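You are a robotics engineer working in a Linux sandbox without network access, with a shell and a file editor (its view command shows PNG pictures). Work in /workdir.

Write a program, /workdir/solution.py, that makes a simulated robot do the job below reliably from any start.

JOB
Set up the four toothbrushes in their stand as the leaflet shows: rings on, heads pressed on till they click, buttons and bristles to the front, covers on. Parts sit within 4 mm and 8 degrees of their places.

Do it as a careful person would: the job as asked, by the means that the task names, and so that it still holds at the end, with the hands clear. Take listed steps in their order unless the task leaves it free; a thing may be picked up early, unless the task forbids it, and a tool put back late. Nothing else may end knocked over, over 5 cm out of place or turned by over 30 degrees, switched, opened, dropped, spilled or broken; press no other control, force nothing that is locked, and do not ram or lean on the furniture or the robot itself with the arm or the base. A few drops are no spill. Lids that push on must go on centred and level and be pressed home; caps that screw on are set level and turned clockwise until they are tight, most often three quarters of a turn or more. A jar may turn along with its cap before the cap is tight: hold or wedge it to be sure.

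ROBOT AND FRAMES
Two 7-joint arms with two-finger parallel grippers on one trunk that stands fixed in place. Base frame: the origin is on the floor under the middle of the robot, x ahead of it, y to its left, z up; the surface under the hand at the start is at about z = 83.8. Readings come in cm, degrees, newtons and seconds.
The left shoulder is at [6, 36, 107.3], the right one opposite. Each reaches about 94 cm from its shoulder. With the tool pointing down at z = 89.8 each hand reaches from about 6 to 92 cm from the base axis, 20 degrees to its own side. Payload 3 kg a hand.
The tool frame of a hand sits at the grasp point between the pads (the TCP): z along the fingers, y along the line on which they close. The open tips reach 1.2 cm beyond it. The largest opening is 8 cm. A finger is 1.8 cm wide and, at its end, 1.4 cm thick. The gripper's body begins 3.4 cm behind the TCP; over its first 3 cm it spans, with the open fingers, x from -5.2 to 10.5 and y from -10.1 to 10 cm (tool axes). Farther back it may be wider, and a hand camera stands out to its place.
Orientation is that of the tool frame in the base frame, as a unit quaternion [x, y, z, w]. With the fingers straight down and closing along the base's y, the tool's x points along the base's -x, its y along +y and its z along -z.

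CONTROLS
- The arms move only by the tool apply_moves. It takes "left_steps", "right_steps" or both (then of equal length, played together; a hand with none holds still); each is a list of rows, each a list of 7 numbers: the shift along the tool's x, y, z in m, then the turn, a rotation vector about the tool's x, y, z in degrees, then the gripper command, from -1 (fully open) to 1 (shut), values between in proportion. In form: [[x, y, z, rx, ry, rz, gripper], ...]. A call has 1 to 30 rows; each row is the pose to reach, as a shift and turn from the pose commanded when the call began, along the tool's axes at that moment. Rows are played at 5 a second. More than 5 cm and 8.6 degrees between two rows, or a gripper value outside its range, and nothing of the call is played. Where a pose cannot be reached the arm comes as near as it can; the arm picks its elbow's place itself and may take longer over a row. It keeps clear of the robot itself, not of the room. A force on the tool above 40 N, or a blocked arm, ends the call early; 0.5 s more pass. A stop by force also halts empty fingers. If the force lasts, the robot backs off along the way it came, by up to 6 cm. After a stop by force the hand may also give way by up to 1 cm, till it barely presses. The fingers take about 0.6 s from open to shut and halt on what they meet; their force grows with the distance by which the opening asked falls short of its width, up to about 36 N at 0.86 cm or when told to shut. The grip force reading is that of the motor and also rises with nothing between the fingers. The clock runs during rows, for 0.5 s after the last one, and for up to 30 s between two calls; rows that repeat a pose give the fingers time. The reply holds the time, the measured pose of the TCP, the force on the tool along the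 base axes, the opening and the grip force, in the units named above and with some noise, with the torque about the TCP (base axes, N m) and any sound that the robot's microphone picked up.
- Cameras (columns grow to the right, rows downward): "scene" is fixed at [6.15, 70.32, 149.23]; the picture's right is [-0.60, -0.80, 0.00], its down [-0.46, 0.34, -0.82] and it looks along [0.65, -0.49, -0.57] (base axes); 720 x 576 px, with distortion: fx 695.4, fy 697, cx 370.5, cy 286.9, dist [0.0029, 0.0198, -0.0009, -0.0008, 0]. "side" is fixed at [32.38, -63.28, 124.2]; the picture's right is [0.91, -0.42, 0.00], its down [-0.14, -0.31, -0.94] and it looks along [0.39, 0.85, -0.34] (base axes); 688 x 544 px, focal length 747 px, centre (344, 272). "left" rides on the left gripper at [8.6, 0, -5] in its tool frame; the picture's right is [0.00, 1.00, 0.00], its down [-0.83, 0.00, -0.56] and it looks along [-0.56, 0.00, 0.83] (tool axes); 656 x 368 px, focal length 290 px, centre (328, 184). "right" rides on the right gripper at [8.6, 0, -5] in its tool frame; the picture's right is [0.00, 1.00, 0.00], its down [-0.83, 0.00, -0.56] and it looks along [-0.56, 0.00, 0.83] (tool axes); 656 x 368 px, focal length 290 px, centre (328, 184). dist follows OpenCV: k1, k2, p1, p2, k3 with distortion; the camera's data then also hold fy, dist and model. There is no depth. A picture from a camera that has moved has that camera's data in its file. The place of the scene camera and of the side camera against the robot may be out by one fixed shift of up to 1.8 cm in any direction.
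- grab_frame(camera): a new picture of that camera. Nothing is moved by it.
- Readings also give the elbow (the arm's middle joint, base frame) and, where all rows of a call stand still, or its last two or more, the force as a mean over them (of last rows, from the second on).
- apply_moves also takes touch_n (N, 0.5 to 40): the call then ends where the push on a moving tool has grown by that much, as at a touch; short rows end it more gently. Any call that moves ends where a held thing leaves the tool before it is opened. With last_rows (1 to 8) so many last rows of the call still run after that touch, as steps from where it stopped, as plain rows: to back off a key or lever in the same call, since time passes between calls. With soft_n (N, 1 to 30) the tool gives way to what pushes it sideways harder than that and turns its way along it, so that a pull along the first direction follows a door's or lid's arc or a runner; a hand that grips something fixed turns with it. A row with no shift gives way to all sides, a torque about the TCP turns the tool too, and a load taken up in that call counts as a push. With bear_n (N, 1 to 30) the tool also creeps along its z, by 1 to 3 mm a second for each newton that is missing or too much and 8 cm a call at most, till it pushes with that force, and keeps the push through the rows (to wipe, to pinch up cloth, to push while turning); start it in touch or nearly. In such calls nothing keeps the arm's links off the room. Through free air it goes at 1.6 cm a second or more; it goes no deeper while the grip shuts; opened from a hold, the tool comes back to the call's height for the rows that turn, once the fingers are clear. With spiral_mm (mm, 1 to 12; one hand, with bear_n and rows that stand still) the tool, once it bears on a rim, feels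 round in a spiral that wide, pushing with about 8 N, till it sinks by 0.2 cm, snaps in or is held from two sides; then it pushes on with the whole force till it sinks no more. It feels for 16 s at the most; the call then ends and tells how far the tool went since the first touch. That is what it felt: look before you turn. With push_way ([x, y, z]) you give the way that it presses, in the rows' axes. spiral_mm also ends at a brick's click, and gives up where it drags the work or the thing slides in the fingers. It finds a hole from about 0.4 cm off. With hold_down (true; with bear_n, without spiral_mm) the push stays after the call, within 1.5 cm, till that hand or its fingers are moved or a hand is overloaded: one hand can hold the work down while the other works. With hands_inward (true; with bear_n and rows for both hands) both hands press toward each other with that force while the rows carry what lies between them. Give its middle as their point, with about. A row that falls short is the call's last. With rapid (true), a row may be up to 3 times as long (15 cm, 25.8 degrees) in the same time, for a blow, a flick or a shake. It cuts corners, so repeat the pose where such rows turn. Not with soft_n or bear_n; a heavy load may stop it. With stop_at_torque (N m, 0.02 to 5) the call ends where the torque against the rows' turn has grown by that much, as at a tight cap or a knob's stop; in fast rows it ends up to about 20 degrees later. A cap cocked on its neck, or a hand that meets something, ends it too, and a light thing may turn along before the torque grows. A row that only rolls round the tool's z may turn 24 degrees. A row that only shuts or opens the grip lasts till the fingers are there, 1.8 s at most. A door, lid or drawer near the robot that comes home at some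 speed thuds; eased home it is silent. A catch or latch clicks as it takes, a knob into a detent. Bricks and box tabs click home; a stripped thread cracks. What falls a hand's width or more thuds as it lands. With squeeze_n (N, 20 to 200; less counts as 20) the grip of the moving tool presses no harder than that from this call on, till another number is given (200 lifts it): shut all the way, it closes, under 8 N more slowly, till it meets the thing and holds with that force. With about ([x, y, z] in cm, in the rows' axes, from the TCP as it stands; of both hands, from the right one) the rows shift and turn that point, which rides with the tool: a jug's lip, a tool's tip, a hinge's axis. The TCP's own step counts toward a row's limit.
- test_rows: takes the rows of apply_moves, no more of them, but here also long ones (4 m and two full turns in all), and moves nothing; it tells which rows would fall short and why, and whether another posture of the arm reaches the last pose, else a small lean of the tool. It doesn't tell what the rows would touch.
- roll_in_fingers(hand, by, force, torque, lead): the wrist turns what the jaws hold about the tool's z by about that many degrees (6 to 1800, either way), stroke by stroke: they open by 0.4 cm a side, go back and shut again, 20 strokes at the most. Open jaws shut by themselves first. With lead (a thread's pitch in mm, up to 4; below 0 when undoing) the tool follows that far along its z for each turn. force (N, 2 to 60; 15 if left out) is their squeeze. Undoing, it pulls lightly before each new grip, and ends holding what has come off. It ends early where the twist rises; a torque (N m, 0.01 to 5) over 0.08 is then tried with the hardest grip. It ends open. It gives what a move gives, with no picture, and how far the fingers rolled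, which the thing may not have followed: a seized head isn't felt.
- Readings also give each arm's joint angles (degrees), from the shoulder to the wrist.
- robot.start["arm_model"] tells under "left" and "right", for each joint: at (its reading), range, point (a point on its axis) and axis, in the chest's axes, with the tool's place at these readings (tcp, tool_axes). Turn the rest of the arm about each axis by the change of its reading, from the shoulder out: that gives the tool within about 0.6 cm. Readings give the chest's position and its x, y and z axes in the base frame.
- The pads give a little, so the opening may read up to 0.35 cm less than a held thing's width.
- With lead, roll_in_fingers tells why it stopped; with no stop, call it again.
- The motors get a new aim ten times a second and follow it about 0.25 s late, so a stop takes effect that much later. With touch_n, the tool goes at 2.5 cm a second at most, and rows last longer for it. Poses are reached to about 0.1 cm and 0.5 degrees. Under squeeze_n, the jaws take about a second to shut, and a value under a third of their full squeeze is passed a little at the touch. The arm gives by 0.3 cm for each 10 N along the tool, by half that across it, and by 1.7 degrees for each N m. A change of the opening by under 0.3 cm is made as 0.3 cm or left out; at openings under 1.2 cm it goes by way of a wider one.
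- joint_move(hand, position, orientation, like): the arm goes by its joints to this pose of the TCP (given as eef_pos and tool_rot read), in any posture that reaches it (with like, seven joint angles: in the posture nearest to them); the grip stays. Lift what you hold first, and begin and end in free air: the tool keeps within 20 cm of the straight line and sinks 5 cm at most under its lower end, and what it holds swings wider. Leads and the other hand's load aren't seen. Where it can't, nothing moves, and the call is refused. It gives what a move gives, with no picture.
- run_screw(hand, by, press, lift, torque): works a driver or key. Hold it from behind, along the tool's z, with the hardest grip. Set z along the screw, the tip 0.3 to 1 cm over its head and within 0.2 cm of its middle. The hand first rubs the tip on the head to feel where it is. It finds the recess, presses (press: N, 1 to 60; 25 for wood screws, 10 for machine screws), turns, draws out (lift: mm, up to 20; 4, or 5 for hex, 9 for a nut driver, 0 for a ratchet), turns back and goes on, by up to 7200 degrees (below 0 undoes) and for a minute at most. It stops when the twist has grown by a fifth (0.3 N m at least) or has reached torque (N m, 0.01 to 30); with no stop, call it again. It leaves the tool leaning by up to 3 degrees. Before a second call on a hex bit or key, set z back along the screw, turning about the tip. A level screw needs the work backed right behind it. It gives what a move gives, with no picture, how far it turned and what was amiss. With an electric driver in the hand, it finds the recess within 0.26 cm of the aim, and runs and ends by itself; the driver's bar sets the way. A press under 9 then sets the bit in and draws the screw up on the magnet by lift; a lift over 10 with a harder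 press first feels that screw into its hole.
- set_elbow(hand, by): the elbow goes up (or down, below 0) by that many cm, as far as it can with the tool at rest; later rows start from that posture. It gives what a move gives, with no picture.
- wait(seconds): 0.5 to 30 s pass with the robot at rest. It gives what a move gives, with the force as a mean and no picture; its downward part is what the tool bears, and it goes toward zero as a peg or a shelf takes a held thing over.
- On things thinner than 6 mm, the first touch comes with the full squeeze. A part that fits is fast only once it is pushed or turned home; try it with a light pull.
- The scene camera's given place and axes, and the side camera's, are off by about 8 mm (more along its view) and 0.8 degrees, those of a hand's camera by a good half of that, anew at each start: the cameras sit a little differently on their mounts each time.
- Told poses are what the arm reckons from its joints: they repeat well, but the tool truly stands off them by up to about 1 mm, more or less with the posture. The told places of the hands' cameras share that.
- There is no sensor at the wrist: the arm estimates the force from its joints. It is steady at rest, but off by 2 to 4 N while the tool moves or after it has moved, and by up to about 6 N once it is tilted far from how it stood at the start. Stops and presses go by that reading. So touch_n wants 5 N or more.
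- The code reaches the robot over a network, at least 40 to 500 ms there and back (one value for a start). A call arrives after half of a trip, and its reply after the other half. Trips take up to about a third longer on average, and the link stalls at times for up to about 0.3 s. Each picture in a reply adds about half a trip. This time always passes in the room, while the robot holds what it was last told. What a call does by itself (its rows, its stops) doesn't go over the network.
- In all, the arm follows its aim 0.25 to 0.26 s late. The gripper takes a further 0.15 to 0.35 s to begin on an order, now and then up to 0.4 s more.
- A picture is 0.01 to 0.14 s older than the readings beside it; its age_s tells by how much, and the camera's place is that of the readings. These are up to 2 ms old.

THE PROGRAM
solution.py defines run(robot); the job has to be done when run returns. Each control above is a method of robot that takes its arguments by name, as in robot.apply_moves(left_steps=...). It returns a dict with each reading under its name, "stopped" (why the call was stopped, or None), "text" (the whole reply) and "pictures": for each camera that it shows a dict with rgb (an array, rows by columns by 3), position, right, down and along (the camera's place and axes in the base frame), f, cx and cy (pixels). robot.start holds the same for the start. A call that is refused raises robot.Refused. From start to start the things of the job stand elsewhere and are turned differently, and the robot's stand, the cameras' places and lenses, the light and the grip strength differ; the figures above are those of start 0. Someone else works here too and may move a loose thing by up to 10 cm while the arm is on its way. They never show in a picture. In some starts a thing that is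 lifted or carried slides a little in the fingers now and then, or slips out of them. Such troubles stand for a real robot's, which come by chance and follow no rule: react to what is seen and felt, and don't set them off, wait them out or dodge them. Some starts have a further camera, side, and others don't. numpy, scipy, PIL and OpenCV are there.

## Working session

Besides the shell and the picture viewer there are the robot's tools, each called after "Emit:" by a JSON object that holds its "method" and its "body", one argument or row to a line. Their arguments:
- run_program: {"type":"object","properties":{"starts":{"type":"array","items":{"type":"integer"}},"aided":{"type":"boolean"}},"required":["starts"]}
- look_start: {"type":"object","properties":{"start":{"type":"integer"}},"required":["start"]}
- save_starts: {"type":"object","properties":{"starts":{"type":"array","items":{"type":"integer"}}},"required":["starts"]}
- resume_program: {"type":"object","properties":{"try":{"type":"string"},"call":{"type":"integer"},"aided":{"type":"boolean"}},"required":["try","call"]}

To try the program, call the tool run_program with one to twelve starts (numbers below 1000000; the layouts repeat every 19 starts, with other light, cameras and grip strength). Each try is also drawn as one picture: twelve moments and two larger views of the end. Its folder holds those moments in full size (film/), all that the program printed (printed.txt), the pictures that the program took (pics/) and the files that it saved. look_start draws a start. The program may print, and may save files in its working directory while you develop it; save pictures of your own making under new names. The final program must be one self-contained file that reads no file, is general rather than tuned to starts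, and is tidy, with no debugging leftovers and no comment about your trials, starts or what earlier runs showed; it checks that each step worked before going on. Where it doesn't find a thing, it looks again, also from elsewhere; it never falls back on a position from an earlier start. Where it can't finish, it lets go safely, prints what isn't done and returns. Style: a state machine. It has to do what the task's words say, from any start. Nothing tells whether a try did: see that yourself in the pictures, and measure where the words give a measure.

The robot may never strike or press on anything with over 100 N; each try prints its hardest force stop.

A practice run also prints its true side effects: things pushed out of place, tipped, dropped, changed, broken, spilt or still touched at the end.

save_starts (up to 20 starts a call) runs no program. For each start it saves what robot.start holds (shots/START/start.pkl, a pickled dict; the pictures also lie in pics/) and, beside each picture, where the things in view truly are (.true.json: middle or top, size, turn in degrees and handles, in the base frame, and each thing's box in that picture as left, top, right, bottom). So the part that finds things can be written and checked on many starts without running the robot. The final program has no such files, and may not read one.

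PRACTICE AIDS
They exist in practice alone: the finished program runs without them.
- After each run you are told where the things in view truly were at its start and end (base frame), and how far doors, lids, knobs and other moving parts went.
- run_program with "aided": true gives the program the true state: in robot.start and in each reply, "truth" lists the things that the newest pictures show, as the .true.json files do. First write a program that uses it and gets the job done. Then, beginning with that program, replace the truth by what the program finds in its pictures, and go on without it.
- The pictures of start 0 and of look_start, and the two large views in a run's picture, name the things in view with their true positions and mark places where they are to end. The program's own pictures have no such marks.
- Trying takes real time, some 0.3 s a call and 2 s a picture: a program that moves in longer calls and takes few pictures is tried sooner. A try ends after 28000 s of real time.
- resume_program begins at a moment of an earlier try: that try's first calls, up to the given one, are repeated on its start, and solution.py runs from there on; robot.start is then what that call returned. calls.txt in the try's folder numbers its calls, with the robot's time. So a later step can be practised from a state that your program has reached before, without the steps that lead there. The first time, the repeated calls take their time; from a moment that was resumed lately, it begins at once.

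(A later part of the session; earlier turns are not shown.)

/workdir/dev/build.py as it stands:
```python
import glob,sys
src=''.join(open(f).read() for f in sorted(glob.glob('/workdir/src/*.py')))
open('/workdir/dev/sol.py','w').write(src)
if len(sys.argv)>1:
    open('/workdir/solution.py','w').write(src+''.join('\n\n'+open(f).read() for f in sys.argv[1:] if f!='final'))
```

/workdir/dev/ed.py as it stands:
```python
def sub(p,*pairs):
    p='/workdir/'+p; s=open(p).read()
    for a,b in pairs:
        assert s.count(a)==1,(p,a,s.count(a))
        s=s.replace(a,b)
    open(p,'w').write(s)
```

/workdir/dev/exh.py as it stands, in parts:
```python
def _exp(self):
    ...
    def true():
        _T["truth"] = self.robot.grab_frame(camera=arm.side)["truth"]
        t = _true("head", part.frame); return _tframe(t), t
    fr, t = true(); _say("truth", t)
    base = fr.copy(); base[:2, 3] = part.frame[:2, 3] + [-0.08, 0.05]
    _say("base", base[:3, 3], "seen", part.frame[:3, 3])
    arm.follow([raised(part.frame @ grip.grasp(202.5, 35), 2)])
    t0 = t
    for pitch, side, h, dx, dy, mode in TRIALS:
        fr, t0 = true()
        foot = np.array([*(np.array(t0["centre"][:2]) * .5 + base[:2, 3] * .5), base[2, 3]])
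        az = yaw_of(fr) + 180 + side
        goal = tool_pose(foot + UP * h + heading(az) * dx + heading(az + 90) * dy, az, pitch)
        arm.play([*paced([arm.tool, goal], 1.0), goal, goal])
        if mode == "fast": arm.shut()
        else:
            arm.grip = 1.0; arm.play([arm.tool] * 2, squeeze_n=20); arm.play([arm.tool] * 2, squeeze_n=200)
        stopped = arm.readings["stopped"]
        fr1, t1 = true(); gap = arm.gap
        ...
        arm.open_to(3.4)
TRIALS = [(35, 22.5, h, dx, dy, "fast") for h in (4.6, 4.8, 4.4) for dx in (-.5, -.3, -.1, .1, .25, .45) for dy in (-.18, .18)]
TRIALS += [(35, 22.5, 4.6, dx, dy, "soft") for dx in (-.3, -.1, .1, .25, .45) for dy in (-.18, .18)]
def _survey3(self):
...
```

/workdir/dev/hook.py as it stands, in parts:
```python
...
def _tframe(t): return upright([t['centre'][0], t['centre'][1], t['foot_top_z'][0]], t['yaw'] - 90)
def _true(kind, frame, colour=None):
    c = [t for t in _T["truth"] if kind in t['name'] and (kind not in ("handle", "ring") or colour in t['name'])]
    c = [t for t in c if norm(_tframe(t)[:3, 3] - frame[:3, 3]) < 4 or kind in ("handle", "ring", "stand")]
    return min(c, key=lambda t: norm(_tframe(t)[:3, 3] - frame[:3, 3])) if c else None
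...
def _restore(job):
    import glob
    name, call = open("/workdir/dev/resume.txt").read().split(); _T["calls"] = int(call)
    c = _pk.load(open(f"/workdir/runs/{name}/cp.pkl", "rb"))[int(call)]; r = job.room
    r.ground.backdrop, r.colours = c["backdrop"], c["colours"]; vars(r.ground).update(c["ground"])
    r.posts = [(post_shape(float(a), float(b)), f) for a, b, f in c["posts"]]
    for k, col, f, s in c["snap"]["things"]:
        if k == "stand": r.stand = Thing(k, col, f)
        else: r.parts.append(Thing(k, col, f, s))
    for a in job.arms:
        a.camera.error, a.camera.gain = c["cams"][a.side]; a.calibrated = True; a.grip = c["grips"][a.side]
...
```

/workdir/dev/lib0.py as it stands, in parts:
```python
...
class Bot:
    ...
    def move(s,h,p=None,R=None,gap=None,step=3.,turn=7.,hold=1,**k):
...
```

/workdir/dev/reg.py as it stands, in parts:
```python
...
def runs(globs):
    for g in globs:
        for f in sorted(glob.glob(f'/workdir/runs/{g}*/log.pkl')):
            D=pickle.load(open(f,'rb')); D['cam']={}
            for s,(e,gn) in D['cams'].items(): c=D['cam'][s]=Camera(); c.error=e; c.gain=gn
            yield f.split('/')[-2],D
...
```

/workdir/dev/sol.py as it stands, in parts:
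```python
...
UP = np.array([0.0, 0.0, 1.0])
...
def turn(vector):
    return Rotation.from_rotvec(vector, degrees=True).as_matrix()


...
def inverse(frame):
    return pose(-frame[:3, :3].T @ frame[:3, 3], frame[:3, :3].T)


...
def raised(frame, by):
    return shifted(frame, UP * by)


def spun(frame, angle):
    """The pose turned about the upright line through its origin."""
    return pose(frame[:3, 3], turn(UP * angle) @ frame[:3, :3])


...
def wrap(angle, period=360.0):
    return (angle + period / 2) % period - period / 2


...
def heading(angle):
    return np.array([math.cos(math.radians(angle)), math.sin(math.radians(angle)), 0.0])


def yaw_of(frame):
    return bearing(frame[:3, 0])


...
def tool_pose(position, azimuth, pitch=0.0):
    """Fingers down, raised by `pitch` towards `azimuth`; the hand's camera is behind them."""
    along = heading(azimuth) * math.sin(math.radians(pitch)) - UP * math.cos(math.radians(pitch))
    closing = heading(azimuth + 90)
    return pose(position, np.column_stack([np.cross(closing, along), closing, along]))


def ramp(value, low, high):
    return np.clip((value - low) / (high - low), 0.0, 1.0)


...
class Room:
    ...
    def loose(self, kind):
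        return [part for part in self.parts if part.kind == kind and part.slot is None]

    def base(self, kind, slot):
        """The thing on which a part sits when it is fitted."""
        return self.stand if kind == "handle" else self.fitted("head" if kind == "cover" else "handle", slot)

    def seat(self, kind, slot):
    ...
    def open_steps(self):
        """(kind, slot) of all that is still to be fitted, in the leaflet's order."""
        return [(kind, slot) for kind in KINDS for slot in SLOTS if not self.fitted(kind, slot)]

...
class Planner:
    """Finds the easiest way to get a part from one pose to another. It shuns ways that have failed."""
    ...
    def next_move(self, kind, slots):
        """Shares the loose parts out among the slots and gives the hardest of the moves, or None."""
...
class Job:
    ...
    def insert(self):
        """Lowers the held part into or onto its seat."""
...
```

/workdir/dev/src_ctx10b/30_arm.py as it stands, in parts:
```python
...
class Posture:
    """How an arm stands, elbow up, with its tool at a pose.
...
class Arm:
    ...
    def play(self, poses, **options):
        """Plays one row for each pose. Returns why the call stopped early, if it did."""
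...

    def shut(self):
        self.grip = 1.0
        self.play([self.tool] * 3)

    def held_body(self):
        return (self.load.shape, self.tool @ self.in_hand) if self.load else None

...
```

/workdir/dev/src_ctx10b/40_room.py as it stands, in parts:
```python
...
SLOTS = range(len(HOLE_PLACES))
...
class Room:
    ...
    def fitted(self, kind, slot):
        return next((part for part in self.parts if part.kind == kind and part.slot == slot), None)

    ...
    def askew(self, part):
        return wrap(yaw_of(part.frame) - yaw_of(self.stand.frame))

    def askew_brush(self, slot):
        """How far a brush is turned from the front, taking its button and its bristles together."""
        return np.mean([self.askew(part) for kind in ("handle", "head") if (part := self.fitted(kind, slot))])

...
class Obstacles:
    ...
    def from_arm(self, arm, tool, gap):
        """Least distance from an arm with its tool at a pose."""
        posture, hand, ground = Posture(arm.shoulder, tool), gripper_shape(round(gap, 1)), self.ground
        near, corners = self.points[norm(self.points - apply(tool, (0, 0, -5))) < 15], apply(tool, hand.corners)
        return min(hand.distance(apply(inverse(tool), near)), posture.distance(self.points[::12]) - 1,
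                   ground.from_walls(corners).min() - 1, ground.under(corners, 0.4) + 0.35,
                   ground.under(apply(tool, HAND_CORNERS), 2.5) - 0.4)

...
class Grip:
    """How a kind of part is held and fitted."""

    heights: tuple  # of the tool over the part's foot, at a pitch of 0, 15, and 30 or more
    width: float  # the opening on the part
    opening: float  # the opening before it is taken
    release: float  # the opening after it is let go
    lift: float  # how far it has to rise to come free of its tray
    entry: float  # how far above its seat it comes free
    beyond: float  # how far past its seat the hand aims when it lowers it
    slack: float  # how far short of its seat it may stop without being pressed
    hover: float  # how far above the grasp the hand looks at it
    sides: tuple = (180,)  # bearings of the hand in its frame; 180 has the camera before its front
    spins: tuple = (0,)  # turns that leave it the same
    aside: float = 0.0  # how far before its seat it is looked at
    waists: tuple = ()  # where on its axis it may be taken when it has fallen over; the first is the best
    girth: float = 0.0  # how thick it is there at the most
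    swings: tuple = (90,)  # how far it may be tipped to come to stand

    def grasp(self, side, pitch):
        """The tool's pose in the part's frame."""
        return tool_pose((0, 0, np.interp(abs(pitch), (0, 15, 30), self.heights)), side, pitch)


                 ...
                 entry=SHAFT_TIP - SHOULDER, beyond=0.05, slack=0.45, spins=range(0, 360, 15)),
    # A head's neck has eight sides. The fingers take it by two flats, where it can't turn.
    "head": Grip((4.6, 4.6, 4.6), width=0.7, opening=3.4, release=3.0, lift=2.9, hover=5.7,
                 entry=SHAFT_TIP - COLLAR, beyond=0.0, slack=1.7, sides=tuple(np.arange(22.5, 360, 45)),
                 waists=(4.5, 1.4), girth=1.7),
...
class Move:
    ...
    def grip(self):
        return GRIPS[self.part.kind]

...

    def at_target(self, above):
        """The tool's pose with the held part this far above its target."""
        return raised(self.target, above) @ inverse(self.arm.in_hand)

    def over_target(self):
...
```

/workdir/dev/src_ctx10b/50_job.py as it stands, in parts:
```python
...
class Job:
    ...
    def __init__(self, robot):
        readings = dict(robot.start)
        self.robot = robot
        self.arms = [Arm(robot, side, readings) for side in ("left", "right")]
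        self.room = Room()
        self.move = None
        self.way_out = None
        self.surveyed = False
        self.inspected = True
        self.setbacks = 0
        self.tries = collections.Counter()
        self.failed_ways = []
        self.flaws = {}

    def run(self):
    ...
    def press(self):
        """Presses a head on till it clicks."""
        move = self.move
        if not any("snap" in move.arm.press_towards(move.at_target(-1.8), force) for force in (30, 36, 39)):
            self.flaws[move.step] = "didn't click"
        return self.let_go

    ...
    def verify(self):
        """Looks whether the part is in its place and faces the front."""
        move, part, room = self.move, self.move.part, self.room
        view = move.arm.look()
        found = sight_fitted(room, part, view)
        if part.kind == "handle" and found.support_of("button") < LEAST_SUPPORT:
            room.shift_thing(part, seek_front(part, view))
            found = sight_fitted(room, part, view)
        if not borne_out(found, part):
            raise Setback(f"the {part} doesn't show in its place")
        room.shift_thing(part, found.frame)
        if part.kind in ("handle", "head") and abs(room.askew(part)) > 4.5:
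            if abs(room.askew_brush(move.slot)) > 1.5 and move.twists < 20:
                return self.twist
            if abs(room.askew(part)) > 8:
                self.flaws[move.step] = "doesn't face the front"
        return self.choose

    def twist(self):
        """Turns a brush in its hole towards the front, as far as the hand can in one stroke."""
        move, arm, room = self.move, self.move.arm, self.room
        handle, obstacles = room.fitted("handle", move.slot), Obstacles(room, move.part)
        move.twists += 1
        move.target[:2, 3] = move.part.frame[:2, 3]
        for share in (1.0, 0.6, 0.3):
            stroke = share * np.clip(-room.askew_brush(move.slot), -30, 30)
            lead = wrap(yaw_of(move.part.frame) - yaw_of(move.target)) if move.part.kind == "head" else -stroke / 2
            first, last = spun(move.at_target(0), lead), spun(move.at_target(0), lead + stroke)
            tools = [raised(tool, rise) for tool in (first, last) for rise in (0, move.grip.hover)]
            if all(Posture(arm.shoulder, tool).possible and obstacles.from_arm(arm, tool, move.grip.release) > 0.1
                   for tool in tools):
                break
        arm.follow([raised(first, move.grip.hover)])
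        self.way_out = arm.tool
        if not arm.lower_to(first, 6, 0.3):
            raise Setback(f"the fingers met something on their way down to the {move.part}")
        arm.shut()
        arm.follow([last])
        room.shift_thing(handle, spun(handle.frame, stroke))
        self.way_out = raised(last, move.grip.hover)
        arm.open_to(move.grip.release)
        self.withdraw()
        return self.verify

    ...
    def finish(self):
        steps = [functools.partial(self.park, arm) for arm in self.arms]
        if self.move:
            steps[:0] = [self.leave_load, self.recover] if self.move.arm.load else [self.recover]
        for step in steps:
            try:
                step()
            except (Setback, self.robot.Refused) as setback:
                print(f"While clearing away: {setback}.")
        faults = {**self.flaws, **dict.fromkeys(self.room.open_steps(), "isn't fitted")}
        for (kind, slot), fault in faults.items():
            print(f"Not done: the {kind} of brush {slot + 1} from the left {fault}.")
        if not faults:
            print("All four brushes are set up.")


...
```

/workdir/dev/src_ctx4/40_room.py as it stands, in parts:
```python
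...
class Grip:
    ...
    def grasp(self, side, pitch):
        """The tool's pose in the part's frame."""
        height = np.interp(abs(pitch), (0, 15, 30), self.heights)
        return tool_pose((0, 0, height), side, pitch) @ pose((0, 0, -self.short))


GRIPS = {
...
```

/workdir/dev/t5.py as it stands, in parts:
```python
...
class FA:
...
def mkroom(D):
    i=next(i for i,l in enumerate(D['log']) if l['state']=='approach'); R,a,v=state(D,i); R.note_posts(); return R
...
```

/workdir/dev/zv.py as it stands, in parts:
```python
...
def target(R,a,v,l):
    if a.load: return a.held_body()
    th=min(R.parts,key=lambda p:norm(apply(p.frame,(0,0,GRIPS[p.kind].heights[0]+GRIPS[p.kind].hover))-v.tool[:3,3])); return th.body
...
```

```bash
cd /workdir; cat runs/037_start2/dev.txt | grep -v "play t" | cut -c1-150 | head -70
```

```text
truth {'name': 'white brush head', 'centre': [81.3, -9.2, 88.2], 'size': [1.8, 1.9, 7.2], 'yaw': -53.0, 'tilt': 0, 'foot_top_z': [84.6, 91.8]}
base [81.36 -9.19 84.6 ] seen [81.44 -9.24 84.61]
T 35 22.5 h 4.6 dx -0.5 dy -0.18 fast: turn -4 tilt 0->1 gap 0.6 F [ 0.3 -2.3  3.1] c [0.1 0.  0. ] 
T 35 22.5 h 4.6 dx -0.5 dy 0.18 fast: turn 0 tilt 0->1 gap 0.59 F [ 0.9 -2.2  1.5] c [-0.1  0.2  0. ] 
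T 35 22.5 h 4.6 dx -0.3 dy -0.18 fast: turn -7 tilt 0->0 gap 0.6 F [ 0.6 -4.7  1.8] c [0.1 0.2 0. ] 
T 35 22.5 h 4.6 dx -0.3 dy 0.18 fast: turn 6 tilt 0->1 gap 0.57 F [ 1.3 -1.8  2. ] c [0.  0.5 0. ] 
T 35 22.5 h 4.6 dx -0.1 dy -0.18 fast: turn 4 tilt 0->2 gap 0.59 F [ 0.9 -2.8  3.5] c [0.3 0.6 0. ] 
T 35 22.5 h 4.6 dx -0.1 dy 0.18 fast: turn -1 tilt 1->2 gap 0.59 F [ 0.2 -2.4  2.6] c [0.  0.8 0. ] 
T 35 22.5 h 4.6 dx 0.1 dy -0.18 fast: turn 15 tilt 1->0 gap 0.69 F [-0.2 -2.1  2.5] c [0.2 0.6 0. ] 
T 35 22.5 h 4.6 dx 0.1 dy 0.18 fast: turn -15 tilt 0->2 gap 0.63 F [ 2.  -3.3  1. ] c [0.1 0.9 0. ] 
T 35 22.5 h 4.6 dx 0.25 dy -0.18 fast: turn 0 tilt 0->1 gap 0.72 F [ 0.3 -1.5  0.5] c [0.2 0.7 0. ] 
T 35 22.5 h 4.6 dx 0.25 dy 0.18 fast: turn -1 tilt 0->0 gap 0.69 F [ 2.1 -2.9  1.9] c [0.  0.7 0. ] 
T 35 22.5 h 4.6 dx 0.45 dy -0.18 fast: turn 1 tilt 0->0 gap 0.69 F [-0.2 -0.6 -0.1] c [0.2 0.6 0. ] 
T 35 22.5 h 4.6 dx 0.45 dy 0.18 fast: turn -23 tilt 0->1 gap 0.72 F [ 2.8 -1.4  2.1] c [-0.1  0.5  0. ] 
T 35 22.5 h 4.8 dx -0.5 dy -0.18 fast: turn -2 tilt 0->1 gap 0.59 F [ 0.5 -1.8 -0.5] c [0.1 0.4 0.1] 
T 35 22.5 h 4.8 dx -0.5 dy 0.18 fast: turn 0 tilt 0->1 gap 0.59 F [ 1.  -2.7 -0.2] c [-0.1  0.5  0. ] 
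T 35 22.5 h 4.8 dx -0.3 dy -0.18 fast: turn 9 tilt 0->1 gap 0.64 F [-0.2 -2.5 -0.5] c [0.1 0.4 0. ] 
T 35 22.5 h 4.8 dx -0.3 dy 0.18 fast: turn 3 tilt 0->1 gap 0.6 F [ 1.6 -2.8 -0.3] c [-0.1  0.5  0.1] 
T 35 22.5 h 4.8 dx -0.1 dy -0.18 fast: turn 1 tilt 1->4 gap 0.67 F [ 0.2 -3.5  1.4] c [0.1 0.3 0.1] 
T 35 22.5 h 4.8 dx -0.1 dy 0.18 fast: turn 1 tilt 1->1 gap 0.6 F [ 0.9 -3.5 -0.4] c [0.  0.6 0. ] 
T 35 22.5 h 4.8 dx 0.1 dy -0.18 fast: turn -2 tilt 0->1 gap 0.66 F [ 0.2 -2.1 -0.5] c [0.3 0.6 0. ] 
T 35 22.5 h 4.8 dx 0.1 dy 0.18 fast: turn -5 tilt 0->2 gap 0.67 F [-0.4 -2.9 -1.1] c [0.1 0.7 0.1] 
T 35 22.5 h 4.8 dx 0.25 dy -0.18 fast: turn -2 tilt 1->0 gap 0.66 F [ 1.3 -1.2  1. ] c [0.3 0.8 0. ] 
T 35 22.5 h 4.8 dx 0.25 dy 0.18 fast: turn -7 tilt 0->1 gap 0.68 F [ 1.3 -1.4  0.8] c [0.1 0.9 0. ] 
T 35 22.5 h 4.8 dx 0.45 dy -0.18 fast: turn -14 tilt 0->1 gap 0.72 F [ 2.3 -2.5  0.4] c [0.2 0.6 0.1] 
T 35 22.5 h 4.8 dx 0.45 dy 0.18 fast: turn -5 tilt 0->3 gap 0.69 F [ 1.  -2.4  1. ] c [0.1 0.8 0. ] 
T 35 22.5 h 4.4 dx -0.5 dy -0.18 fast: turn -3 tilt 0->1 gap 0.59 F [ 0.2 -2.5  1. ] c [0.3 0.9 0. ] 
T 35 22.5 h 4.4 dx -0.5 dy 0.18 fast: turn 1 tilt 0->0 gap 0.57 F [ 1.5 -1.4  2.4] c [0.2 1.  0. ] 
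T 35 22.5 h 4.4 dx -0.3 dy -0.18 fast: turn -2 tilt 0->0 gap 0.6 F [ 1.4 -3.5 -0.7] c [0.4 0.9 0. ] 
T 35 22.5 h 4.4 dx -0.3 dy 0.18 fast: turn -2 tilt 0->1 gap 0.6 F [ 2.9 -3.2 -0.3] c [0.2 1.1 0.1] 
T 35 22.5 h 4.4 dx -0.1 dy -0.18 fast: turn 1 tilt 0->1 gap 0.57 F [ 4.2 -2.3  1. ] c [0.6 1.3 0. ] 
T 35 22.5 h 4.4 dx -0.1 dy 0.18 fast: turn -1 tilt 0->1 gap 0.59 F [ 2.3 -2.3  1.4] c [0.4 1.3 0. ] 
T 35 22.5 h 4.4 dx 0.1 dy -0.18 fast: turn -17 tilt 0->1 gap 0.6 F [ 2.9 -0.5  2.3] c [0.6 1.4 0. ] 
T 35 22.5 h 4.4 dx 0.1 dy 0.18 fast: turn 2 tilt 0->0 gap 0.6 F [ 2.3 -4.1  0.3] c [0.3 1.6 0. ] 
T 35 22.5 h 4.4 dx 0.25 dy -0.18 fast: turn -13 tilt 0->1 gap 0.62 F [-0.4 -2.6  1.5] c [0.6 1.7 0. ] stopped in row 1 (right hand): the force on the 
T 35 22.5 h 4.4 dx 0.25 dy 0.18 fast: turn 3 tilt 0->0 gap 0.58 F [ 2.3 -3.3  2.1] c [0.5 2.  0. ] 
T 35 22.5 h 4.4 dx 0.45 dy -0.18 fast: turn -1 tilt 0->1 gap 0.59 F [2. 0. 3.] c [0.9 2.1 0. ] 
T 35 22.5 h 4.4 dx 0.45 dy 0.18 fast: turn 5 tilt 0->1 gap 0.59 F [ 2.3 -5.5  2.4] c [0.7 2.3 0. ] 
T 35 22.5 h 4.6 dx -0.3 dy -0.18 soft: turn 1 tilt 0->2 gap 0.53 F [ 1.3 -1.2 -0.1] c [0.8 2.3 0. ] 
T 35 22.5 h 4.6 dx -0.3 dy 0.18 soft: turn -1 tilt 0->2 gap 0.53 F [ 0.7 -2.  -0.6] c [0.5 2.4 0. ] 
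T 35 22.5 h 4.6 dx -0.1 dy -0.18 soft: turn 0 tilt 0->2 gap 0.53 F [ 0.7 -1.2 -0.3] c [0.8 2.3 0. ] 
T 35 22.5 h 4.6 dx -0.1 dy 0.18 soft: turn 0 tilt 1->3 gap 0.55 F [ 1.9 -1.7  0.7] c [0.5 2.4 0. ] 
T 35 22.5 h 4.6 dx 0.1 dy -0.18 soft: turn 0 tilt 0->2 gap 0.57 F [ 1.7 -2.5 -0.8] c [0.7 2.3 0. ] 
T 35 22.5 h 4.6 dx 0.1 dy 0.18 soft: turn 0 tilt 0->1 gap 0.57 F [-0.1 -2.1  1.4] c [0.6 2.3 0. ] 
T 35 22.5 h 4.6 dx 0.25 dy -0.18 soft: turn 1 tilt 0->0 gap 0.57 F [ 0.3 -1.1  0.1] c [0.7 2.3 0. ] 
T 35 22.5 h 4.6 dx 0.25 dy 0.18 soft: turn -1 tilt 0->1 gap 0.57 F [1.7 0.2 2. ] c [0.5 2.3 0. ] 
T 35 22.5 h 4.6 dx 0.45 dy -0.18 soft: turn 2 tilt 0->1 gap 0.59 F [ 0.6 -1.9  0.1] c [0.8 2.3 0. ] 
T 35 22.5 h 4.6 dx 0.45 dy 0.18 soft: turn -1 tilt 0->0 gap 0.59 F [ 1.  -1.2  0.7] c [0.8 2.3 0. ] 
end t=894 cpu=3 pics=0 setbacks=0
```

```bash
cd /workdir; python3 - <<'E'
import sys; sys.path.insert(0,'/workdir/dev')
from ed import sub
sub('dev/exh.py',
('foot = np.array([*(np.array(t0["centre"][:2]) * .5 + base[:2, 3] * .5), base[2, 3]])','foot = np.array([*t0["centre"][:2], base[2, 3]]) - 0.07 * heading(yaw_of(fr))'),
('t = _true("head", part.frame); return _tframe(t), t','t = _true("head", part.frame); part.frame[:2, 3] = t["centre"][:2]; return _tframe(t), t'),
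('''TRIALS = [(35, 22.5, h, dx, dy, "fast") for h in (4.6, 4.8, 4.4) for dx in (-.5, -.3, -.1, .1, .25, .45) for dy in (-.18, .18)]
TRIALS += [(35, 22.5, 4.6, dx, dy, "soft") for dx in (-.3, -.1, .1, .25, .45) for dy in (-.18, .18)]''',
'''TRIALS = [(35, 22.5, 4.6, dx, dy, "soft") for dx in (-.4, -.2, 0, .1, .2, .3, .45) for dy in (-.2, .2, -.1, .1)]
TRIALS += [(35, 22.5, 4.75, dx, dy, "soft") for dx in (-.2, 0, .2, .3) for dy in (-.2, .2, .1)]
TRIALS += [(35, 22.5, 4.6, dx, dy, "fast") for dx in (-.4, -.2, 0, .2, .3) for dy in (-.2, .2, -.1, .1)]'''))
E
python3 dev/build.py dev/hook.py dev/exh.py
```

```text
(no output)
```

Emit:
{"method": "resume_program", "body": {
  "try": "032_start2",
  "call": 252,
  "aided": true
}}

```text
start 2: the program ran to its end; ended at 1004 s after 358 calls; force stops 2, the hardest at 47 N; side effects: none; picture: runs/038_start2/film.png
truly, at the start (base frame, cm): toothbrush stand middle [81.7, 15.9, 85.6], turned -80.0 degrees; teal toothbrush handle middle [85.4, 40.9, 92.0], turned -90.0 degrees; yellow marker ring middle [76.4, 47.6, 85.0], turned -90.0 degrees; blue brush cover middle [72.7, -2.1, 85.8], turned -93.0 degrees; black toothbrush handle middle [85.4, 54.1, 92.0], turned -90.0 degrees; red marker ring middle [74.8, 33.0, 85.0], turned -53.0 degrees; blue brush cover middle [72.4, -8.7, 85.8], turned -93.0 degrees; pink toothbrush handle middle [85.3, 34.3, 92.0], turned -90.0 degrees; green marker ring middle [76.4, 54.2, 85.0], turned -90.0 degrees; blue brush cover middle [72.0, -15.3, 85.8], turned -93.0 degrees; purple toothbrush handle middle [85.4, 47.5, 92.0], turned -90.0 degrees; orange marker ring middle [76.4, 41.0, 85.0], turned -90.0 degrees; blue brush cover middle [71.7, -21.9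, 85.8], turned -93.0 degrees; white brush head middle [81.6, -2.6, 88.2], turned -93.0 degrees; white brush head middle [81.3, -9.2, 88.2], turned -53.0 degrees; white brush head middle [81.0, -15.7, 88.2], turned -123.0 degrees
truly, at the end (base frame, cm): toothbrush stand middle [81.7, 15.9, 85.6], turned -80.0 degrees; teal toothbrush handle middle [80.5, 23.4, 92.1], turned -81.0 degrees; yellow marker ring middle [80.4, 23.4, 97.1], turned -106.0 degrees; blue brush cover middle [67.7, -1.6, 85.8], turned -83.0 degrees; black toothbrush handle middle [81.4, 18.4, 92.1], turned -80.0 degrees; red marker ring middle [81.4, 18.4, 97.1], turned -89.0 degrees; blue brush cover middle [68.5, -8.1, 85.8], turned -84.0 degrees; pink toothbrush handle middle [82.3, 13.5, 92.1], turned -83.0 degrees; green marker ring middle [82.3, 13.4, 97.1], turned -133.0 degrees; blue brush cover middle [69.2, -14.7, 85.8], turned -83.0 degrees; purple toothbrush handle middle [83.0, 8.5, 92.1], turned -80.0 degrees; orange marker ring middle [83.1, 8.5, 97.1], turned -95.0 degrees; blue brush cover middle [69.9, -21.2, 85.8], turned -83.0 degrees; white brush head middle [81.3, 18.4, 101.1], turned -80.0 degrees; white brush head middle [77.2, -7.2, 88.2], turned -55.0 degrees; white brush head middle [82.2, 13.4, 101.1], turned -80.0 degrees
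```

```bash
cd /workdir; cat runs/038_start2/dev.txt | grep -v "play t" | cut -c1-150 | sed 's/F \[[^]]*\]//' | head -70
```

```text
truth {'name': 'white brush head', 'centre': [81.3, -9.2, 88.2], 'size': [1.8, 1.9, 7.2], 'yaw': -53.0, 'tilt': 0, 'foot_top_z': [84.6, 91.8]}
base [81.22 -9.15 84.6 ] seen [81.3  -9.2  84.61]
T 35 22.5 h 4.6 dx -0.4 dy -0.2 soft: turn -7 tilt 0->0 gap 0.6  c [0.2 0.  0. ] 
T 35 22.5 h 4.6 dx -0.4 dy 0.2 soft: turn 1 tilt 0->1 gap 0.62  c [0.  0.3 0. ] 
T 35 22.5 h 4.6 dx -0.4 dy -0.1 soft: turn 8 tilt 0->2 gap 0.6  c [0.  0.4 0. ] 
T 35 22.5 h 4.6 dx -0.4 dy 0.1 soft: turn -3 tilt 0->1 gap 0.6  c [-0.1  0.5  0. ] 
T 35 22.5 h 4.6 dx -0.2 dy -0.2 soft: turn 0 tilt 1->1 gap 0.73  c [0.  0.3 0. ] 
T 35 22.5 h 4.6 dx -0.2 dy 0.2 soft: turn -8 tilt 0->1 gap 0.6  c [-0.2  0.7  0. ] 
T 35 22.5 h 4.6 dx -0.2 dy -0.1 soft: turn 2 tilt 0->0 gap 0.66  c [-0.3  0.6  0. ] 
T 35 22.5 h 4.6 dx -0.2 dy 0.1 soft: turn 0 tilt 0->1 gap 0.72  c [-0.4  0.7  0. ] 
T 35 22.5 h 4.6 dx 0 dy -0.2 soft: turn 0 tilt 0->0 gap 0.72  c [-0.2  0.6  0.1] 
T 35 22.5 h 4.6 dx 0 dy 0.2 soft: turn -1 tilt 0->1 gap 0.74  c [-0.5  0.8  0. ] 
T 35 22.5 h 4.6 dx 0 dy -0.1 soft: turn 0 tilt 0->1 gap 0.72  c [-0.5  0.8  0. ] 
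T 35 22.5 h 4.6 dx 0 dy 0.1 soft: turn 1 tilt 0->1 gap 0.75  c [-0.7  0.8  0.1] 
T 35 22.5 h 4.6 dx 0.1 dy -0.2 soft: turn 0 tilt 0->1 gap 0.75  c [-0.5  0.8  0. ] 
T 35 22.5 h 4.6 dx 0.1 dy 0.2 soft: turn 1 tilt 0->2 gap 0.79  c [-0.8  0.9  0.1] 
T 35 22.5 h 4.6 dx 0.1 dy -0.1 soft: turn 0 tilt 0->0 gap 0.72  c [-0.7  0.8  0. ] 
T 35 22.5 h 4.6 dx 0.1 dy 0.1 soft: turn 1 tilt 0->1 gap 0.72  c [-0.8  0.9  0. ] 
T 35 22.5 h 4.6 dx 0.2 dy -0.2 soft: turn -1 tilt 0->6 gap 0.66  c [-0.8  0.6  0.1] 
T 35 22.5 h 4.6 dx 0.2 dy 0.2 soft: turn -4 tilt 0->3 gap 0.68  c [-1.1  0.8  0. ] 
T 35 22.5 h 4.6 dx 0.2 dy -0.1 soft: turn 7 tilt 0->1 gap 0.69  c [-0.9  0.7  0. ] 
T 35 22.5 h 4.6 dx 0.2 dy 0.1 soft: turn -2 tilt 0->3 gap 0.67  c [-1.1  0.7  0. ] 
T 35 22.5 h 4.6 dx 0.3 dy -0.2 soft: turn 9 tilt 1->1 gap 0.7  c [-0.9  0.6  0. ] 
T 35 22.5 h 4.6 dx 0.3 dy 0.2 soft: turn 0 tilt 0->1 gap 0.67  c [-1.3  0.7  0. ] 
T 35 22.5 h 4.6 dx 0.3 dy -0.1 soft: turn -6 tilt 0->2 gap 0.69  c [-1.3  0.6  0. ] 
T 35 22.5 h 4.6 dx 0.3 dy 0.1 soft: turn 2 tilt 0->1 gap 0.67  c [-1.5  0.8  0. ] 
T 35 22.5 h 4.6 dx 0.45 dy -0.2 soft: turn 0 tilt 0->0 gap 0.66  c [-1.4  0.7  0. ] 
T 35 22.5 h 4.6 dx 0.45 dy 0.2 soft: turn 0 tilt 0->1 gap 0.66  c [-1.6  0.9  0. ] 
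T 35 22.5 h 4.6 dx 0.45 dy -0.1 soft: turn 0 tilt 0->0 gap 0.66  c [-1.6  0.9  0. ] 
T 35 22.5 h 4.6 dx 0.45 dy 0.1 soft: turn 1 tilt 0->0 gap 0.66  c [-1.7  1.   0. ] 
T 35 22.5 h 4.75 dx -0.2 dy -0.2 soft: turn -9 tilt 0->1 gap 0.64  c [-1.6  1.   0. ] 
T 35 22.5 h 4.75 dx -0.2 dy 0.2 soft: turn 0 tilt 0->2 gap 0.6  c [-1.7  1.2  0. ] 
T 35 22.5 h 4.75 dx -0.2 dy 0.1 soft: turn -4 tilt 1->1 gap 0.67  c [-1.8  1.1  0. ] 
T 35 22.5 h 4.75 dx 0 dy -0.2 soft: turn -1 tilt 0->0 gap 0.67  c [-1.7  1.2  0. ] 
T 35 22.5 h 4.75 dx 0 dy 0.2 soft: turn -2 tilt 1->0 gap 0.67  c [-1.9  1.2  0. ] 
T 35 22.5 h 4.75 dx 0 dy 0.1 soft: turn 1 tilt 0->0 gap 0.67  c [-2.1  1.3  0. ] 
T 35 22.5 h 4.75 dx 0.2 dy -0.2 soft: turn 0 tilt 0->0 gap 0.66  c [-2.   1.2  0. ] 
T 35 22.5 h 4.75 dx 0.2 dy 0.2 soft: turn 0 tilt 0->1 gap 0.66  c [-2.3  1.2  0. ] 
T 35 22.5 h 4.75 dx 0.2 dy 0.1 soft: turn -6 tilt 0->2 gap 0.69  c [-2.5  1.2  0. ] 
T 35 22.5 h 4.75 dx 0.3 dy -0.2 soft: turn 0 tilt 0->0 gap 0.66  c [-2.4  1.3  0. ] 
T 35 22.5 h 4.75 dx 0.3 dy 0.2 soft: turn 0 tilt 0->1 gap 0.66  c [-2.6  1.4  0. ] 
T 35 22.5 h 4.75 dx 0.3 dy 0.1 soft: turn 0 tilt 0->1 gap 0.66  c [-2.8  1.4  0. ] 
T 35 22.5 h 4.6 dx -0.4 dy -0.2 fast: turn -8 tilt 0->1 gap 0.62  c [-2.6  1.5  0. ] 
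T 35 22.5 h 4.6 dx -0.4 dy 0.2 fast: turn 23 tilt 0->3 gap 0.62  c [-2.7  1.7  0.1] stopped in row 1 (right hand): the force on the 
T 35 22.5 h 4.6 dx -0.4 dy -0.1 fast: turn 15 tilt 1->4 gap 0.6  c [-2.7  1.8  0.1] 
T 35 22.5 h 4.6 dx -0.4 dy 0.1 fast: turn 3 tilt 1->1 gap 0.59  c [-3.   1.9  0. ] 
T 35 22.5 h 4.6 dx -0.2 dy -0.2 fast: turn -15 tilt 0->5 gap 0.66  c [-2.8  2.   0.1] 
T 35 22.5 h 4.6 dx -0.2 dy 0.2 fast: turn -5 tilt 0->1 gap 0.62  c [-3.1  2.   0. ] 
T 35 22.5 h 4.6 dx -0.2 dy -0.1 fast: turn 0 tilt 0->0 gap 0.74  c [-3.  2.  0.] 
T 35 22.5 h 4.6 dx -0.2 dy 0.1 fast: turn 1 tilt 0->2 gap 0.65  c [-3.1  2.2  0. ] 
T 35 22.5 h 4.6 dx 0 dy -0.2 fast: turn 2 tilt 0->0 gap 0.67  c [-3.  2.  0.] 
T 35 22.5 h 4.6 dx 0 dy 0.2 fast: turn -2 tilt 0->1 gap 0.74  c [-3.3  2.1  0.1] 
T 35 22.5 h 4.6 dx 0 dy -0.1 fast: turn 0 tilt 0->0 gap 0.67  c [-3.2  2.1  0. ] 
T 35 22.5 h 4.6 dx 0 dy 0.1 fast: turn 1 tilt 0->1 gap 0.72  c [-3.4  2.3  0. ] 
T 35 22.5 h 4.6 dx 0.2 dy -0.2 fast: turn -22 tilt 0->2 gap 0.72  c [-3.3  2.   0. ] 
T 35 22.5 h 4.6 dx 0.2 dy 0.2 fast: turn -10 tilt 0->1 gap 0.7  c [-3.4  2.1  0. ] 
T 35 22.5 h 4.6 dx 0.2 dy -0.1 fast: turn -2 tilt 0->2 gap 0.68  c [-3.5  2.   0. ] 
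T 35 22.5 h 4.6 dx 0.2 dy 0.1 fast: turn -6 tilt 0->2 gap 0.69  c [-3.6  2.   0. ] 
T 35 22.5 h 4.6 dx 0.3 dy -0.2 fast: turn -2 tilt 0->1 gap 0.67  c [-3.6  2.   0. ] 
T 35 22.5 h 4.6 dx 0.3 dy 0.2 fast: turn -5 tilt 0->1 gap 0.69  c [-3.8  2.   0. ] 
T 35 22.5 h 4.6 dx 0.3 dy -0.1 fast: turn -4 tilt 0->1 gap 0.68  c [-3.9  1.9  0. ] 
T 35 22.5 h 4.6 dx 0.3 dy 0.1 fast: turn 0 tilt 0->0 gap 0.67  c [-4.1  2.   0. ] 
end t=1004 cpu=4 pics=0 setbacks=0
```

```bash
cd /workdir; export OMP_NUM_THREADS=1
NS=1 timeout 500 python3 dev/t5.py '032*' '028*' '027*' '023*' > /tmp/t5_before.txt 2>&1; tail -30 /tmp/t5_before.txt | cut -c1-200; sed -n 1,60p dev/t5.py
```

```text
032_start103 edge 60 cpu 54 31 ha3l 0/10 c2 n76 z0.5/1.0/4.4 | ha2l 0/0 c2 n31 z1.5/4.2/4.4 | ha1l 0/10 c2 n55 z0.5/2.6/4.4 | ha0l 0/0 c1 n31 z0.5/2.9/4.4 | ri3l 0/10 c2 n52 z1.9/10.3/16.6 | ri2l 0/0 
032_start2 edge 65 cpu 66 27 ha3l 0/30 c2 n75 z0.5/1.2/4.4 | ha2l 0/25 c3 n52 z0.5/2.2/4.4 | ha1l 0/25 c3 n56 z0.5/2.7/4.4 | ha0l 0/20 c2 n33 z0.5/2.8/4.4 | ri3l 0/25 c3 n46 z0.9/4.0/16.6 | ri1l 0/20 
032_start21 edge 65 cpu 56 24 ha3l 0/30 c2 n75 z0.5/1.2/4.4 | ha2l 0/25 c3 n52 z0.5/2.2/4.4 | ha1l 0/25 c3 n56 z0.5/2.6/4.4 | ha0l 0/20 c2 n32 z0.5/2.8/4.4 | ri3l 0/20 c3 n43 z0.9/2.0/16.6 | ri1l 0/10
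032_start37 edge 65 cpu 36 24 ha3l 0/30 c4 n72 z0.5/1.2/4.4 | ha2l 0/30 c3 n46 z0.5/2.7/4.4 | ha1l 0/30 c3 n65 z0.5/1.2/4.4 | ha0l 0/25 c2 n33 z0.5/2.8/4.4 | ri3l 0/25 c5 n45 z1.2/5.5/16.6 | ri2l 0/30
032_start40 edge 65 cpu 56 27 ha3l 0/30 c2 n77 z0.5/0.8/4.4 | ha2l 0/25 c2 n52 z0.5/2.2/4.4 | ha1l 0/25 c3 n58 z0.5/2.6/4.4 | ha0l 0/20 c2 n33 z0.5/2.8/4.4 | ri3l 0/25 c3 n43 z1.0/3.7/16.6 | ri1l 0/10
032_start45 edge 56 cpu 49 31 ha2l 0/20 c2 n44 z0.5/2.7/4.4 | ha3l 0/25 c3 n69 z0.5/1.3/4.4 | ha1l 0/10 c2 n63 z0.5/1.3/4.4 | ha0l 0/0 c1 n32 z0.5/2.8/4.4 | ri3l 0/20 c3 n47 z0.9/4.8/16.6 | ri2l 0/10 
032_start56 edge 65 cpu 54 28 ha3l 0/30 c4 n71 z0.5/1.2/4.4 | ha2l 0/30 c4 n46 z0.5/2.6/4.4 | ha1l 0/30 c3 n66 z0.5/1.2/4.4 | ha0l 0/25 c2 n33 z0.5/2.8/4.4 | ri3l 0/30 c5 n47 z1.4/4.7/16.6 | ri2l 0/30
032_start7 edge 56 cpu 50 32 ha2l 0/10 c2 n43 z0.5/2.7/4.4 | ha3l 0/25 c3 n69 z0.5/1.2/4.4 | ha1l 0/10 c2 n64 z0.5/1.3/4.4 | ha0l 0/0 c1 n32 z0.5/2.9/4.4 | ri3l 0/20 c3 n44 z1.5/7.7/16.6 | ri2l 0/10 c
028_start27 edge 60 cpu 45 29 ha3l 0/10 c2 n76 z0.5/0.8/4.4 | ha2l 0/0 c2 n31 z1.5/4.2/4.4 | ha1l 0/10 c2 n56 z0.5/2.7/4.4 | ha0l 0/0 c1 n31 z0.5/2.9/4.4 | ri3l 0/10 c2 n53 z1.9/10.3/16.6 | ri1l 0/0 c
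"""offline planner test on the logged first survey of runs (or on shots): t5.py run-globs"""
import sys; sys.path.insert(0,'/workdir/dev')
from reg import *
import os
class FA:
    span=property(lambda s:s.gap)
    def __init__(s,side):
        s.side=side; s.sign=1 if side=='left' else -1; s.shoulder=np.array([6,36*s.sign,107.3]); s.load=None; s.gap=8
        s.tool=tool_pose((61,52*s.sign,111),0,-12)
    def held_body(s): return (s.load.shape, s.tool@s.in_hand)
def dbg(R,a,goal):
    O=Obstacles(R)
    for t in (a.tool,goal):
        P=Posture(a.shoulder,t); print('   ',t[:3,3],bearing(t[:3,1])-90,'stretch',P.stretch,'roll',P.roll,P.possible,'clear',O.in_passing(a,t),P.distance(O.points))
def mkroom(D):
    i=next(i for i,l in enumerate(D['log']) if l['state']=='approach'); R,a,v=state(D,i); R.note_posts(); return R
def play(R,name,paths=None):
    A=[FA('left'),FA('right')]; out=[]; t0=time.process_time(); tr=0
    while R.open_steps():
        kind=R.open_steps()[0][0]; m=Planner(R,A,[]).next_move(kind,[sl for k,sl in R.open_steps() if k==kind])
        if not m: out.append(kind+' NONE'); break
        a=m.arm; o=[x for x in A if x is not a][0]; o.tool=FA(o.side).tool; p=m.part; g=m.grip; a.gap=g.opening; fl=''
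        hov=m.at_part(g.hover); t1=time.process_time()
        if not Route(R,a,hov).find(): fl+='!go'; dbg(R,a,hov)
        R.parts.remove(p); a.load=p; a.in_hand=inverse(m.at_part(0))@p.frame; a.gap=g.width; a.tool=m.at_part(g.lift)
        goal=m.before_target(); rt=Route(R,a,goal); r=rt.find(); tr+=time.process_time()-t1
        if not r: fl+='!carry'; dbg(R,a,goal)
        else:
            P=paced([a.tool,*r],1.1 if kind=='handle' else 1.8); C=[apply(x@a.in_hand,p.shape.corners) for x in P]
            Z=np.array([R.ground.under(c,0) for c in C]); fl+=f" n{len(Z)} z{Z.min():.1f}/{np.median(Z):.1f}/{Z.max():.1f}"+(' HIGH' if len(r)<5 else '')
            if paths is not None: paths.append((kind,np.array([c.mean(0) for c in C]),Z))
        d=m.target; a.tool=m.at_target(g.hover); a.load=None; p.frame=d; p.slot=None if m.relay else m.slot; R.parts.append(p)
        out.append(f"{kind[:2]}{'R%s'%d[:2,3].round() if m.relay else m.slot}{a.side[0]} {wrap(m.way[2]-180):.0f}/{m.way[3]:.0f} c{m.cost:.0f}{fl}")
        if len(out)>26: break
    out=[o for o in out if o[:2] in os.environ.get('K','ha ri he co') or 'NONE' in o or '!' in o or 'R' in o[:3]]
    print(name,'edge %.0f'%R.ground.edge,'cpu',round(time.process_time()-t0),round(tr),' | '.join(out),flush=True)
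if __name__=='__main__':
    for name,D in runs(sys.argv[1:]):
        play(mkroom(D),name)
```

```bash
cd /workdir; export OMP_NUM_THREADS=1; cat > dev/t10.py <<'E'
"""heads only, no routes: t10.py run-globs"""
import sys; sys.path.insert(0,'/workdir/dev')
from t5 import *
seen=set()
for name,D in runs(sys.argv[1:]):
    n=int(name.split('start')[1])%19
    if n in seen: continue
    seen.add(n); R=mkroom(D); A=[FA('left'),FA('right')]; out=[]
    for kind in ('handle','ring'):
        for s in range(4):
            p=next(p for p in R.loose(kind) if p.colour==R.colours[kind][s]); p.frame=R.seat(kind,s); p.slot=s
    while R.open_steps()[0][0]=='head' and len(out)<12:
        m=Planner(R,A,[]).next_move('head',[sl for k,sl in R.open_steps() if k=='head'])
        if not m: out.append('NONE'); break
        m.part.frame=m.target; m.part.slot=None if m.relay else m.slot
        out.append(f"{'R' if m.relay else m.slot}{m.arm.side[0]} {wrap(m.way[2]-180):.0f}/{m.way[3]:.0f} c{m.cost:.0f}")
    print(n,' | '.join(out),flush=True)
E
cp -r src dev/src_ctx11a; python3 dev/build.py; time python3 dev/t10.py '032*' '028*' '027*' '023*' '02[014-6]*' | sort -n > /tmp/h0.txt; cat /tmp/h0.txt
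```

```text
0 1l -22/10 c5 | 0l -22/30 c5 | 2l 22/10 c3 | 3r 22/25 c3
1 0r 22/30 c6 | 1r 22/30 c4 | 2r 22/25 c4 | 3r 22/25 c4
2 Rr 22/25 c7 | Rr -22/20 c8 | Rr 22/10 c9 | Rr -22/20 c9 | 1l -22/20 c5 | 3l -68/25 c7 | Rr 22/20 c10 | 2l -68/20 c6 | 0l -22/10 c3
3 1r 22/30 c5 | 2r 22/30 c3 | 0l -22/30 c3 | 3r 22/20 c3
4 0r 22/30 c5 | 1r 22/30 c3 | 2r 22/25 c4 | 3r 22/20 c3
5 3l 22/30 c5 | 0l 22/10 c5 | 1l -68/10 c5 | Rl -22/10 c8 | 2l -22/0 c4
6 Rr -22/30 c9 | 1r 22/30 c6 | 2r 22/30 c4 | 0l -22/20 c3 | 3r 22/25 c3
7 0l -22/25 c4 | 1r 22/30 c3 | 2r 22/25 c3 | 3r 22/20 c3
8 3r -22/25 c5 | 2r -22/30 c6 | 1l -22/30 c5 | Rr 22/20 c8 | 0l -22/10 c3
9 3r -22/35 c8 | 2r -22/30 c5 | 1r -22/25 c3 | 0r -22/10 c3
10 1r 22/35 c9 | 0l -22/35 c9 | 2r 22/30 c4 | 3r 22/25 c4
11 0l 22/30 c6 | 3l -22/10 c4 | 2l 68/10 c7 | 1l 68/25 c9
12 Rr 22/20 c6 | 2l -68/10 c7 | 1l -22/30 c5 | 3l 22/25 c4 | 0l -22/0 c3
13 1r 22/30 c5 | 0l -22/20 c5 | 2r 22/30 c3 | 3r 22/25 c3
14 Rr 22/25 c9 | Rr -22/20 c7 | 3r 22/35 c9 | Rr 22/30 c8 | 2l -22/30 c4 | 1l -22/25 c3 | 0l -22/20 c3
15 0r 22/35 c8 | 3r 68/30 c6 | Rr -22/10 c12 | 2r 68/25 c8 | 1l -68/20 c6
16 Rr -22/10 c8 | 1r 22/30 c4 | 2r 22/25 c3 | 3r 22/10 c3 | 0l -22/10 c3
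17 Rr 68/30 c11 | 2r 22/30 c6 | Rr 22/20 c9 | 1l -22/25 c5 | 0l 68/10 c7 | 3r 22/30 c4
18 Rr -22/10 c8 | 1r 22/35 c8 | 2r 22/30 c5 | 3r 22/30 c4 | 0l -22/25 c3
real	2m54.464s
user	2m49.902s
sys	0m1.889s
```

```bash
cd /workdir; export OMP_NUM_THREADS=1; python3 - <<'E'
import sys; sys.path.insert(0,'/workdir/dev')
from ed import sub
sub('src/40_room.py',
('''    aside: float = 0.0  # how far before its seat it is looked at
''','''    aside: float = 0.0  # how far before its seat it is looked at
    past: float = 0.0  # how far the tool reaches past its axis at a steep pitch
'''),
('''        return tool_pose((0, 0, np.interp(abs(pitch), (0, 15, 30), self.heights)), side, pitch)
''','''        height = np.interp(abs(pitch), (0, 15, 30), self.heights)
        past = self.past * np.sign(pitch) * ramp(abs(pitch), 15, 30)
        return tool_pose(UP * height + heading(side) * past, side, pitch)
'''),
('''    # A head's neck has eight sides. The fingers take it by two flats, where it can't turn.
    "head": Grip((4.6, 4.6, 4.6), width=0.7, opening=3.4, release=3.0, lift=2.9, hover=5.7,
''','''    # A head's neck has eight sides. The pads take two flats, clear of the cone and the bristles, or it would turn.
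    "head": Grip((4.65, 4.72, 4.82), width=0.7, opening=3.4, release=3.0, lift=2.9, hover=5.5, past=0.4,
'''),
('''    def at_target(self, above):
        """The tool's pose with the held part this far above its target."""
        return raised(self.target, above) @ inverse(self.arm.in_hand)
''','''    def at_target(self, above, turned=0.0):
        """The tool's pose with the held part this far above its target, and turned about its axis."""
        return spun(raised(self.target, above), turned) @ inverse(self.arm.in_hand)
'''))
sub('src/30_arm.py',
('''    def shut(self):
        self.grip = 1.0
        self.play([self.tool] * 3)
''','''    def shut(self):
        """Closes gently, so as not to knock a light part round, then takes the full grip."""
        self.grip = 1.0
        for squeeze in (20, 200):
            self.play([self.tool] * 2, squeeze_n=squeeze)
'''))
sub('src/50_job.py',
('''        if part.kind in ("handle", "head") and abs(room.askew(part)) > 4.5:
            if abs(room.askew_brush(move.slot)) > 1.5 and move.twists < 20:
                return self.twist
            if abs(room.askew(part)) > 8:
                self.flaws[move.step] = "doesn't face the front"
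        return self.choose
''','''        askew = part.kind in ("handle", "head") and abs(room.askew(part)) > 4.5
        return self.twist if askew and abs(room.askew_brush(move.slot)) > 1.5 and move.twists < 20 else self.choose
'''),
('''            first, last = spun(move.at_target(0), lead), spun(move.at_target(0), lead + stroke)
            tools = [raised(tool, rise) for tool in (first, last) for rise in (0, move.grip.hover)]
            if all(Posture(arm.shoulder, tool).possible and obstacles.from_arm(arm, tool, move.grip.release) > 0.1
                   for tool in tools):
                break
''','''            first, last = move.at_target(0, lead), move.at_target(0, lead + stroke)
            tools = [raised(tool, rise) for tool in (first, last) for rise in (0, move.grip.hover)]
            if all(Posture(arm.shoulder, tool).possible and obstacles.from_arm(arm, tool, move.grip.release) > 0.1
                   for tool in tools):
                break
        else:
            return self.choose
'''),
('''            self.flaws[move.step] = "didn't click"
''','''            self.unclicked.append(move.part)
'''),
('''        self.flaws = {}
''','''        self.unclicked = []
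'''),
('''        faults = {**self.flaws, **dict.fromkeys(self.room.open_steps(), "isn't fitted")}
        for (kind, slot), fault in faults.items():
            print(f"Not done: the {kind} of brush {slot + 1} from the left {fault}.")
        if not faults:
            print("All four brushes are set up.")
''','''        faults = [f"Not done: the {kind} of brush {slot + 1} from the left {fault}."
                  for kind in KINDS for slot in SLOTS if (fault := self.fault_of(self.room.fitted(kind, slot)))]
        print("\\n".join(faults) or "All four brushes are set up.")

    def fault_of(self, part):
        if part is None:
            return "isn't fitted"
        if part in self.unclicked:
            return "didn't click"
        if part.kind in ("handle", "head") and abs(self.room.askew(part)) > 8:
            return "doesn't face the front"
        return None
'''))
E
python3 dev/build.py; time python3 dev/t10.py '032*' '028*' '027*' '023*' '02[014-6]*' | sort -n > /tmp/h1.txt; cat /tmp/h1.txt
```

```text
0 0l -22/10 c5 | 1l 22/30 c4 | 2l 22/10 c3 | 3r 22/25 c4
1 0r 22/30 c6 | 1r 22/30 c5 | 2r 22/30 c4 | 3r 22/25 c4
2 Rr 22/30 c7 | Rr -22/20 c8 | Rr 22/10 c9 | Rr -22/20 c9 | 1l -22/20 c5 | 2l -68/20 c6 | 3l 22/30 c7 | 0l -22/10 c3
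3 1r 22/35 c7 | 2r 22/30 c4 | 0l -22/30 c3 | 3r 22/20 c3
4 1r 22/20 c4 | 0r -22/30 c6 | 2r 22/20 c3 | 3r -22/0 c5
5 3l 22/30 c5 | 2l -22/20 c4 | 0l 22/20 c4 | Rl -22/10 c7 | 1l -22/0 c4
6 Rr -22/30 c9 | 1r 22/30 c5 | 2r 22/30 c4 | 3r 22/20 c3 | 0l -22/20 c3
7 0l -22/25 c4 | 1r 22/30 c4 | 2r 22/25 c3 | 3r 22/20 c3
8 3r -22/30 c5 | 2r -22/30 c6 | 1l -22/30 c6 | Rr 22/20 c8 | 0l -22/10 c3
9 3r -22/35 c9 | 2r -22/30 c4 | 1r -22/20 c3 | 0r -22/10 c3
10 0l -68/10 c8 | 1l -68/25 c7 | 2r 22/30 c5 | 3r 22/25 c4
11 3r 68/30 c8 | 0l -22/10 c4 | 2l 68/10 c7 | 1l 68/25 c8
12 Rr 22/20 c6 | 2l -68/10 c7 | 1l -22/30 c5 | 3l 22/30 c4 | 0l -22/0 c3
13 1r 22/30 c5 | 0l -22/20 c5 | 2r 22/30 c4 | 3r 22/20 c3
14 Rr 22/25 c9 | Rr -22/20 c7 | 3r 22/35 c10 | Rr 22/30 c9 | 2l -22/30 c4 | 1l -22/20 c3 | 0l -22/20 c3
15 Rr 68/10 c10 | 1r 22/30 c5 | 2r 22/30 c5 | 3r 22/30 c3 | 0l -22/20 c3
16 Rr -22/10 c8 | 1r 22/30 c4 | 2r 22/20 c3 | 3r 22/10 c3 | 0l -22/10 c3
17 Rr 68/30 c11 | 1r 22/35 c9 | 0l 68/10 c7 | 2r 22/30 c5 | 3r 22/30 c4
18 Rr -22/10 c8 | 1r 22/35 c8 | 2r 22/30 c6 | 3r 22/30 c5 | 0l -22/25 c3
real	2m6.785s
user	2m0.971s
sys	0m2.191s
```

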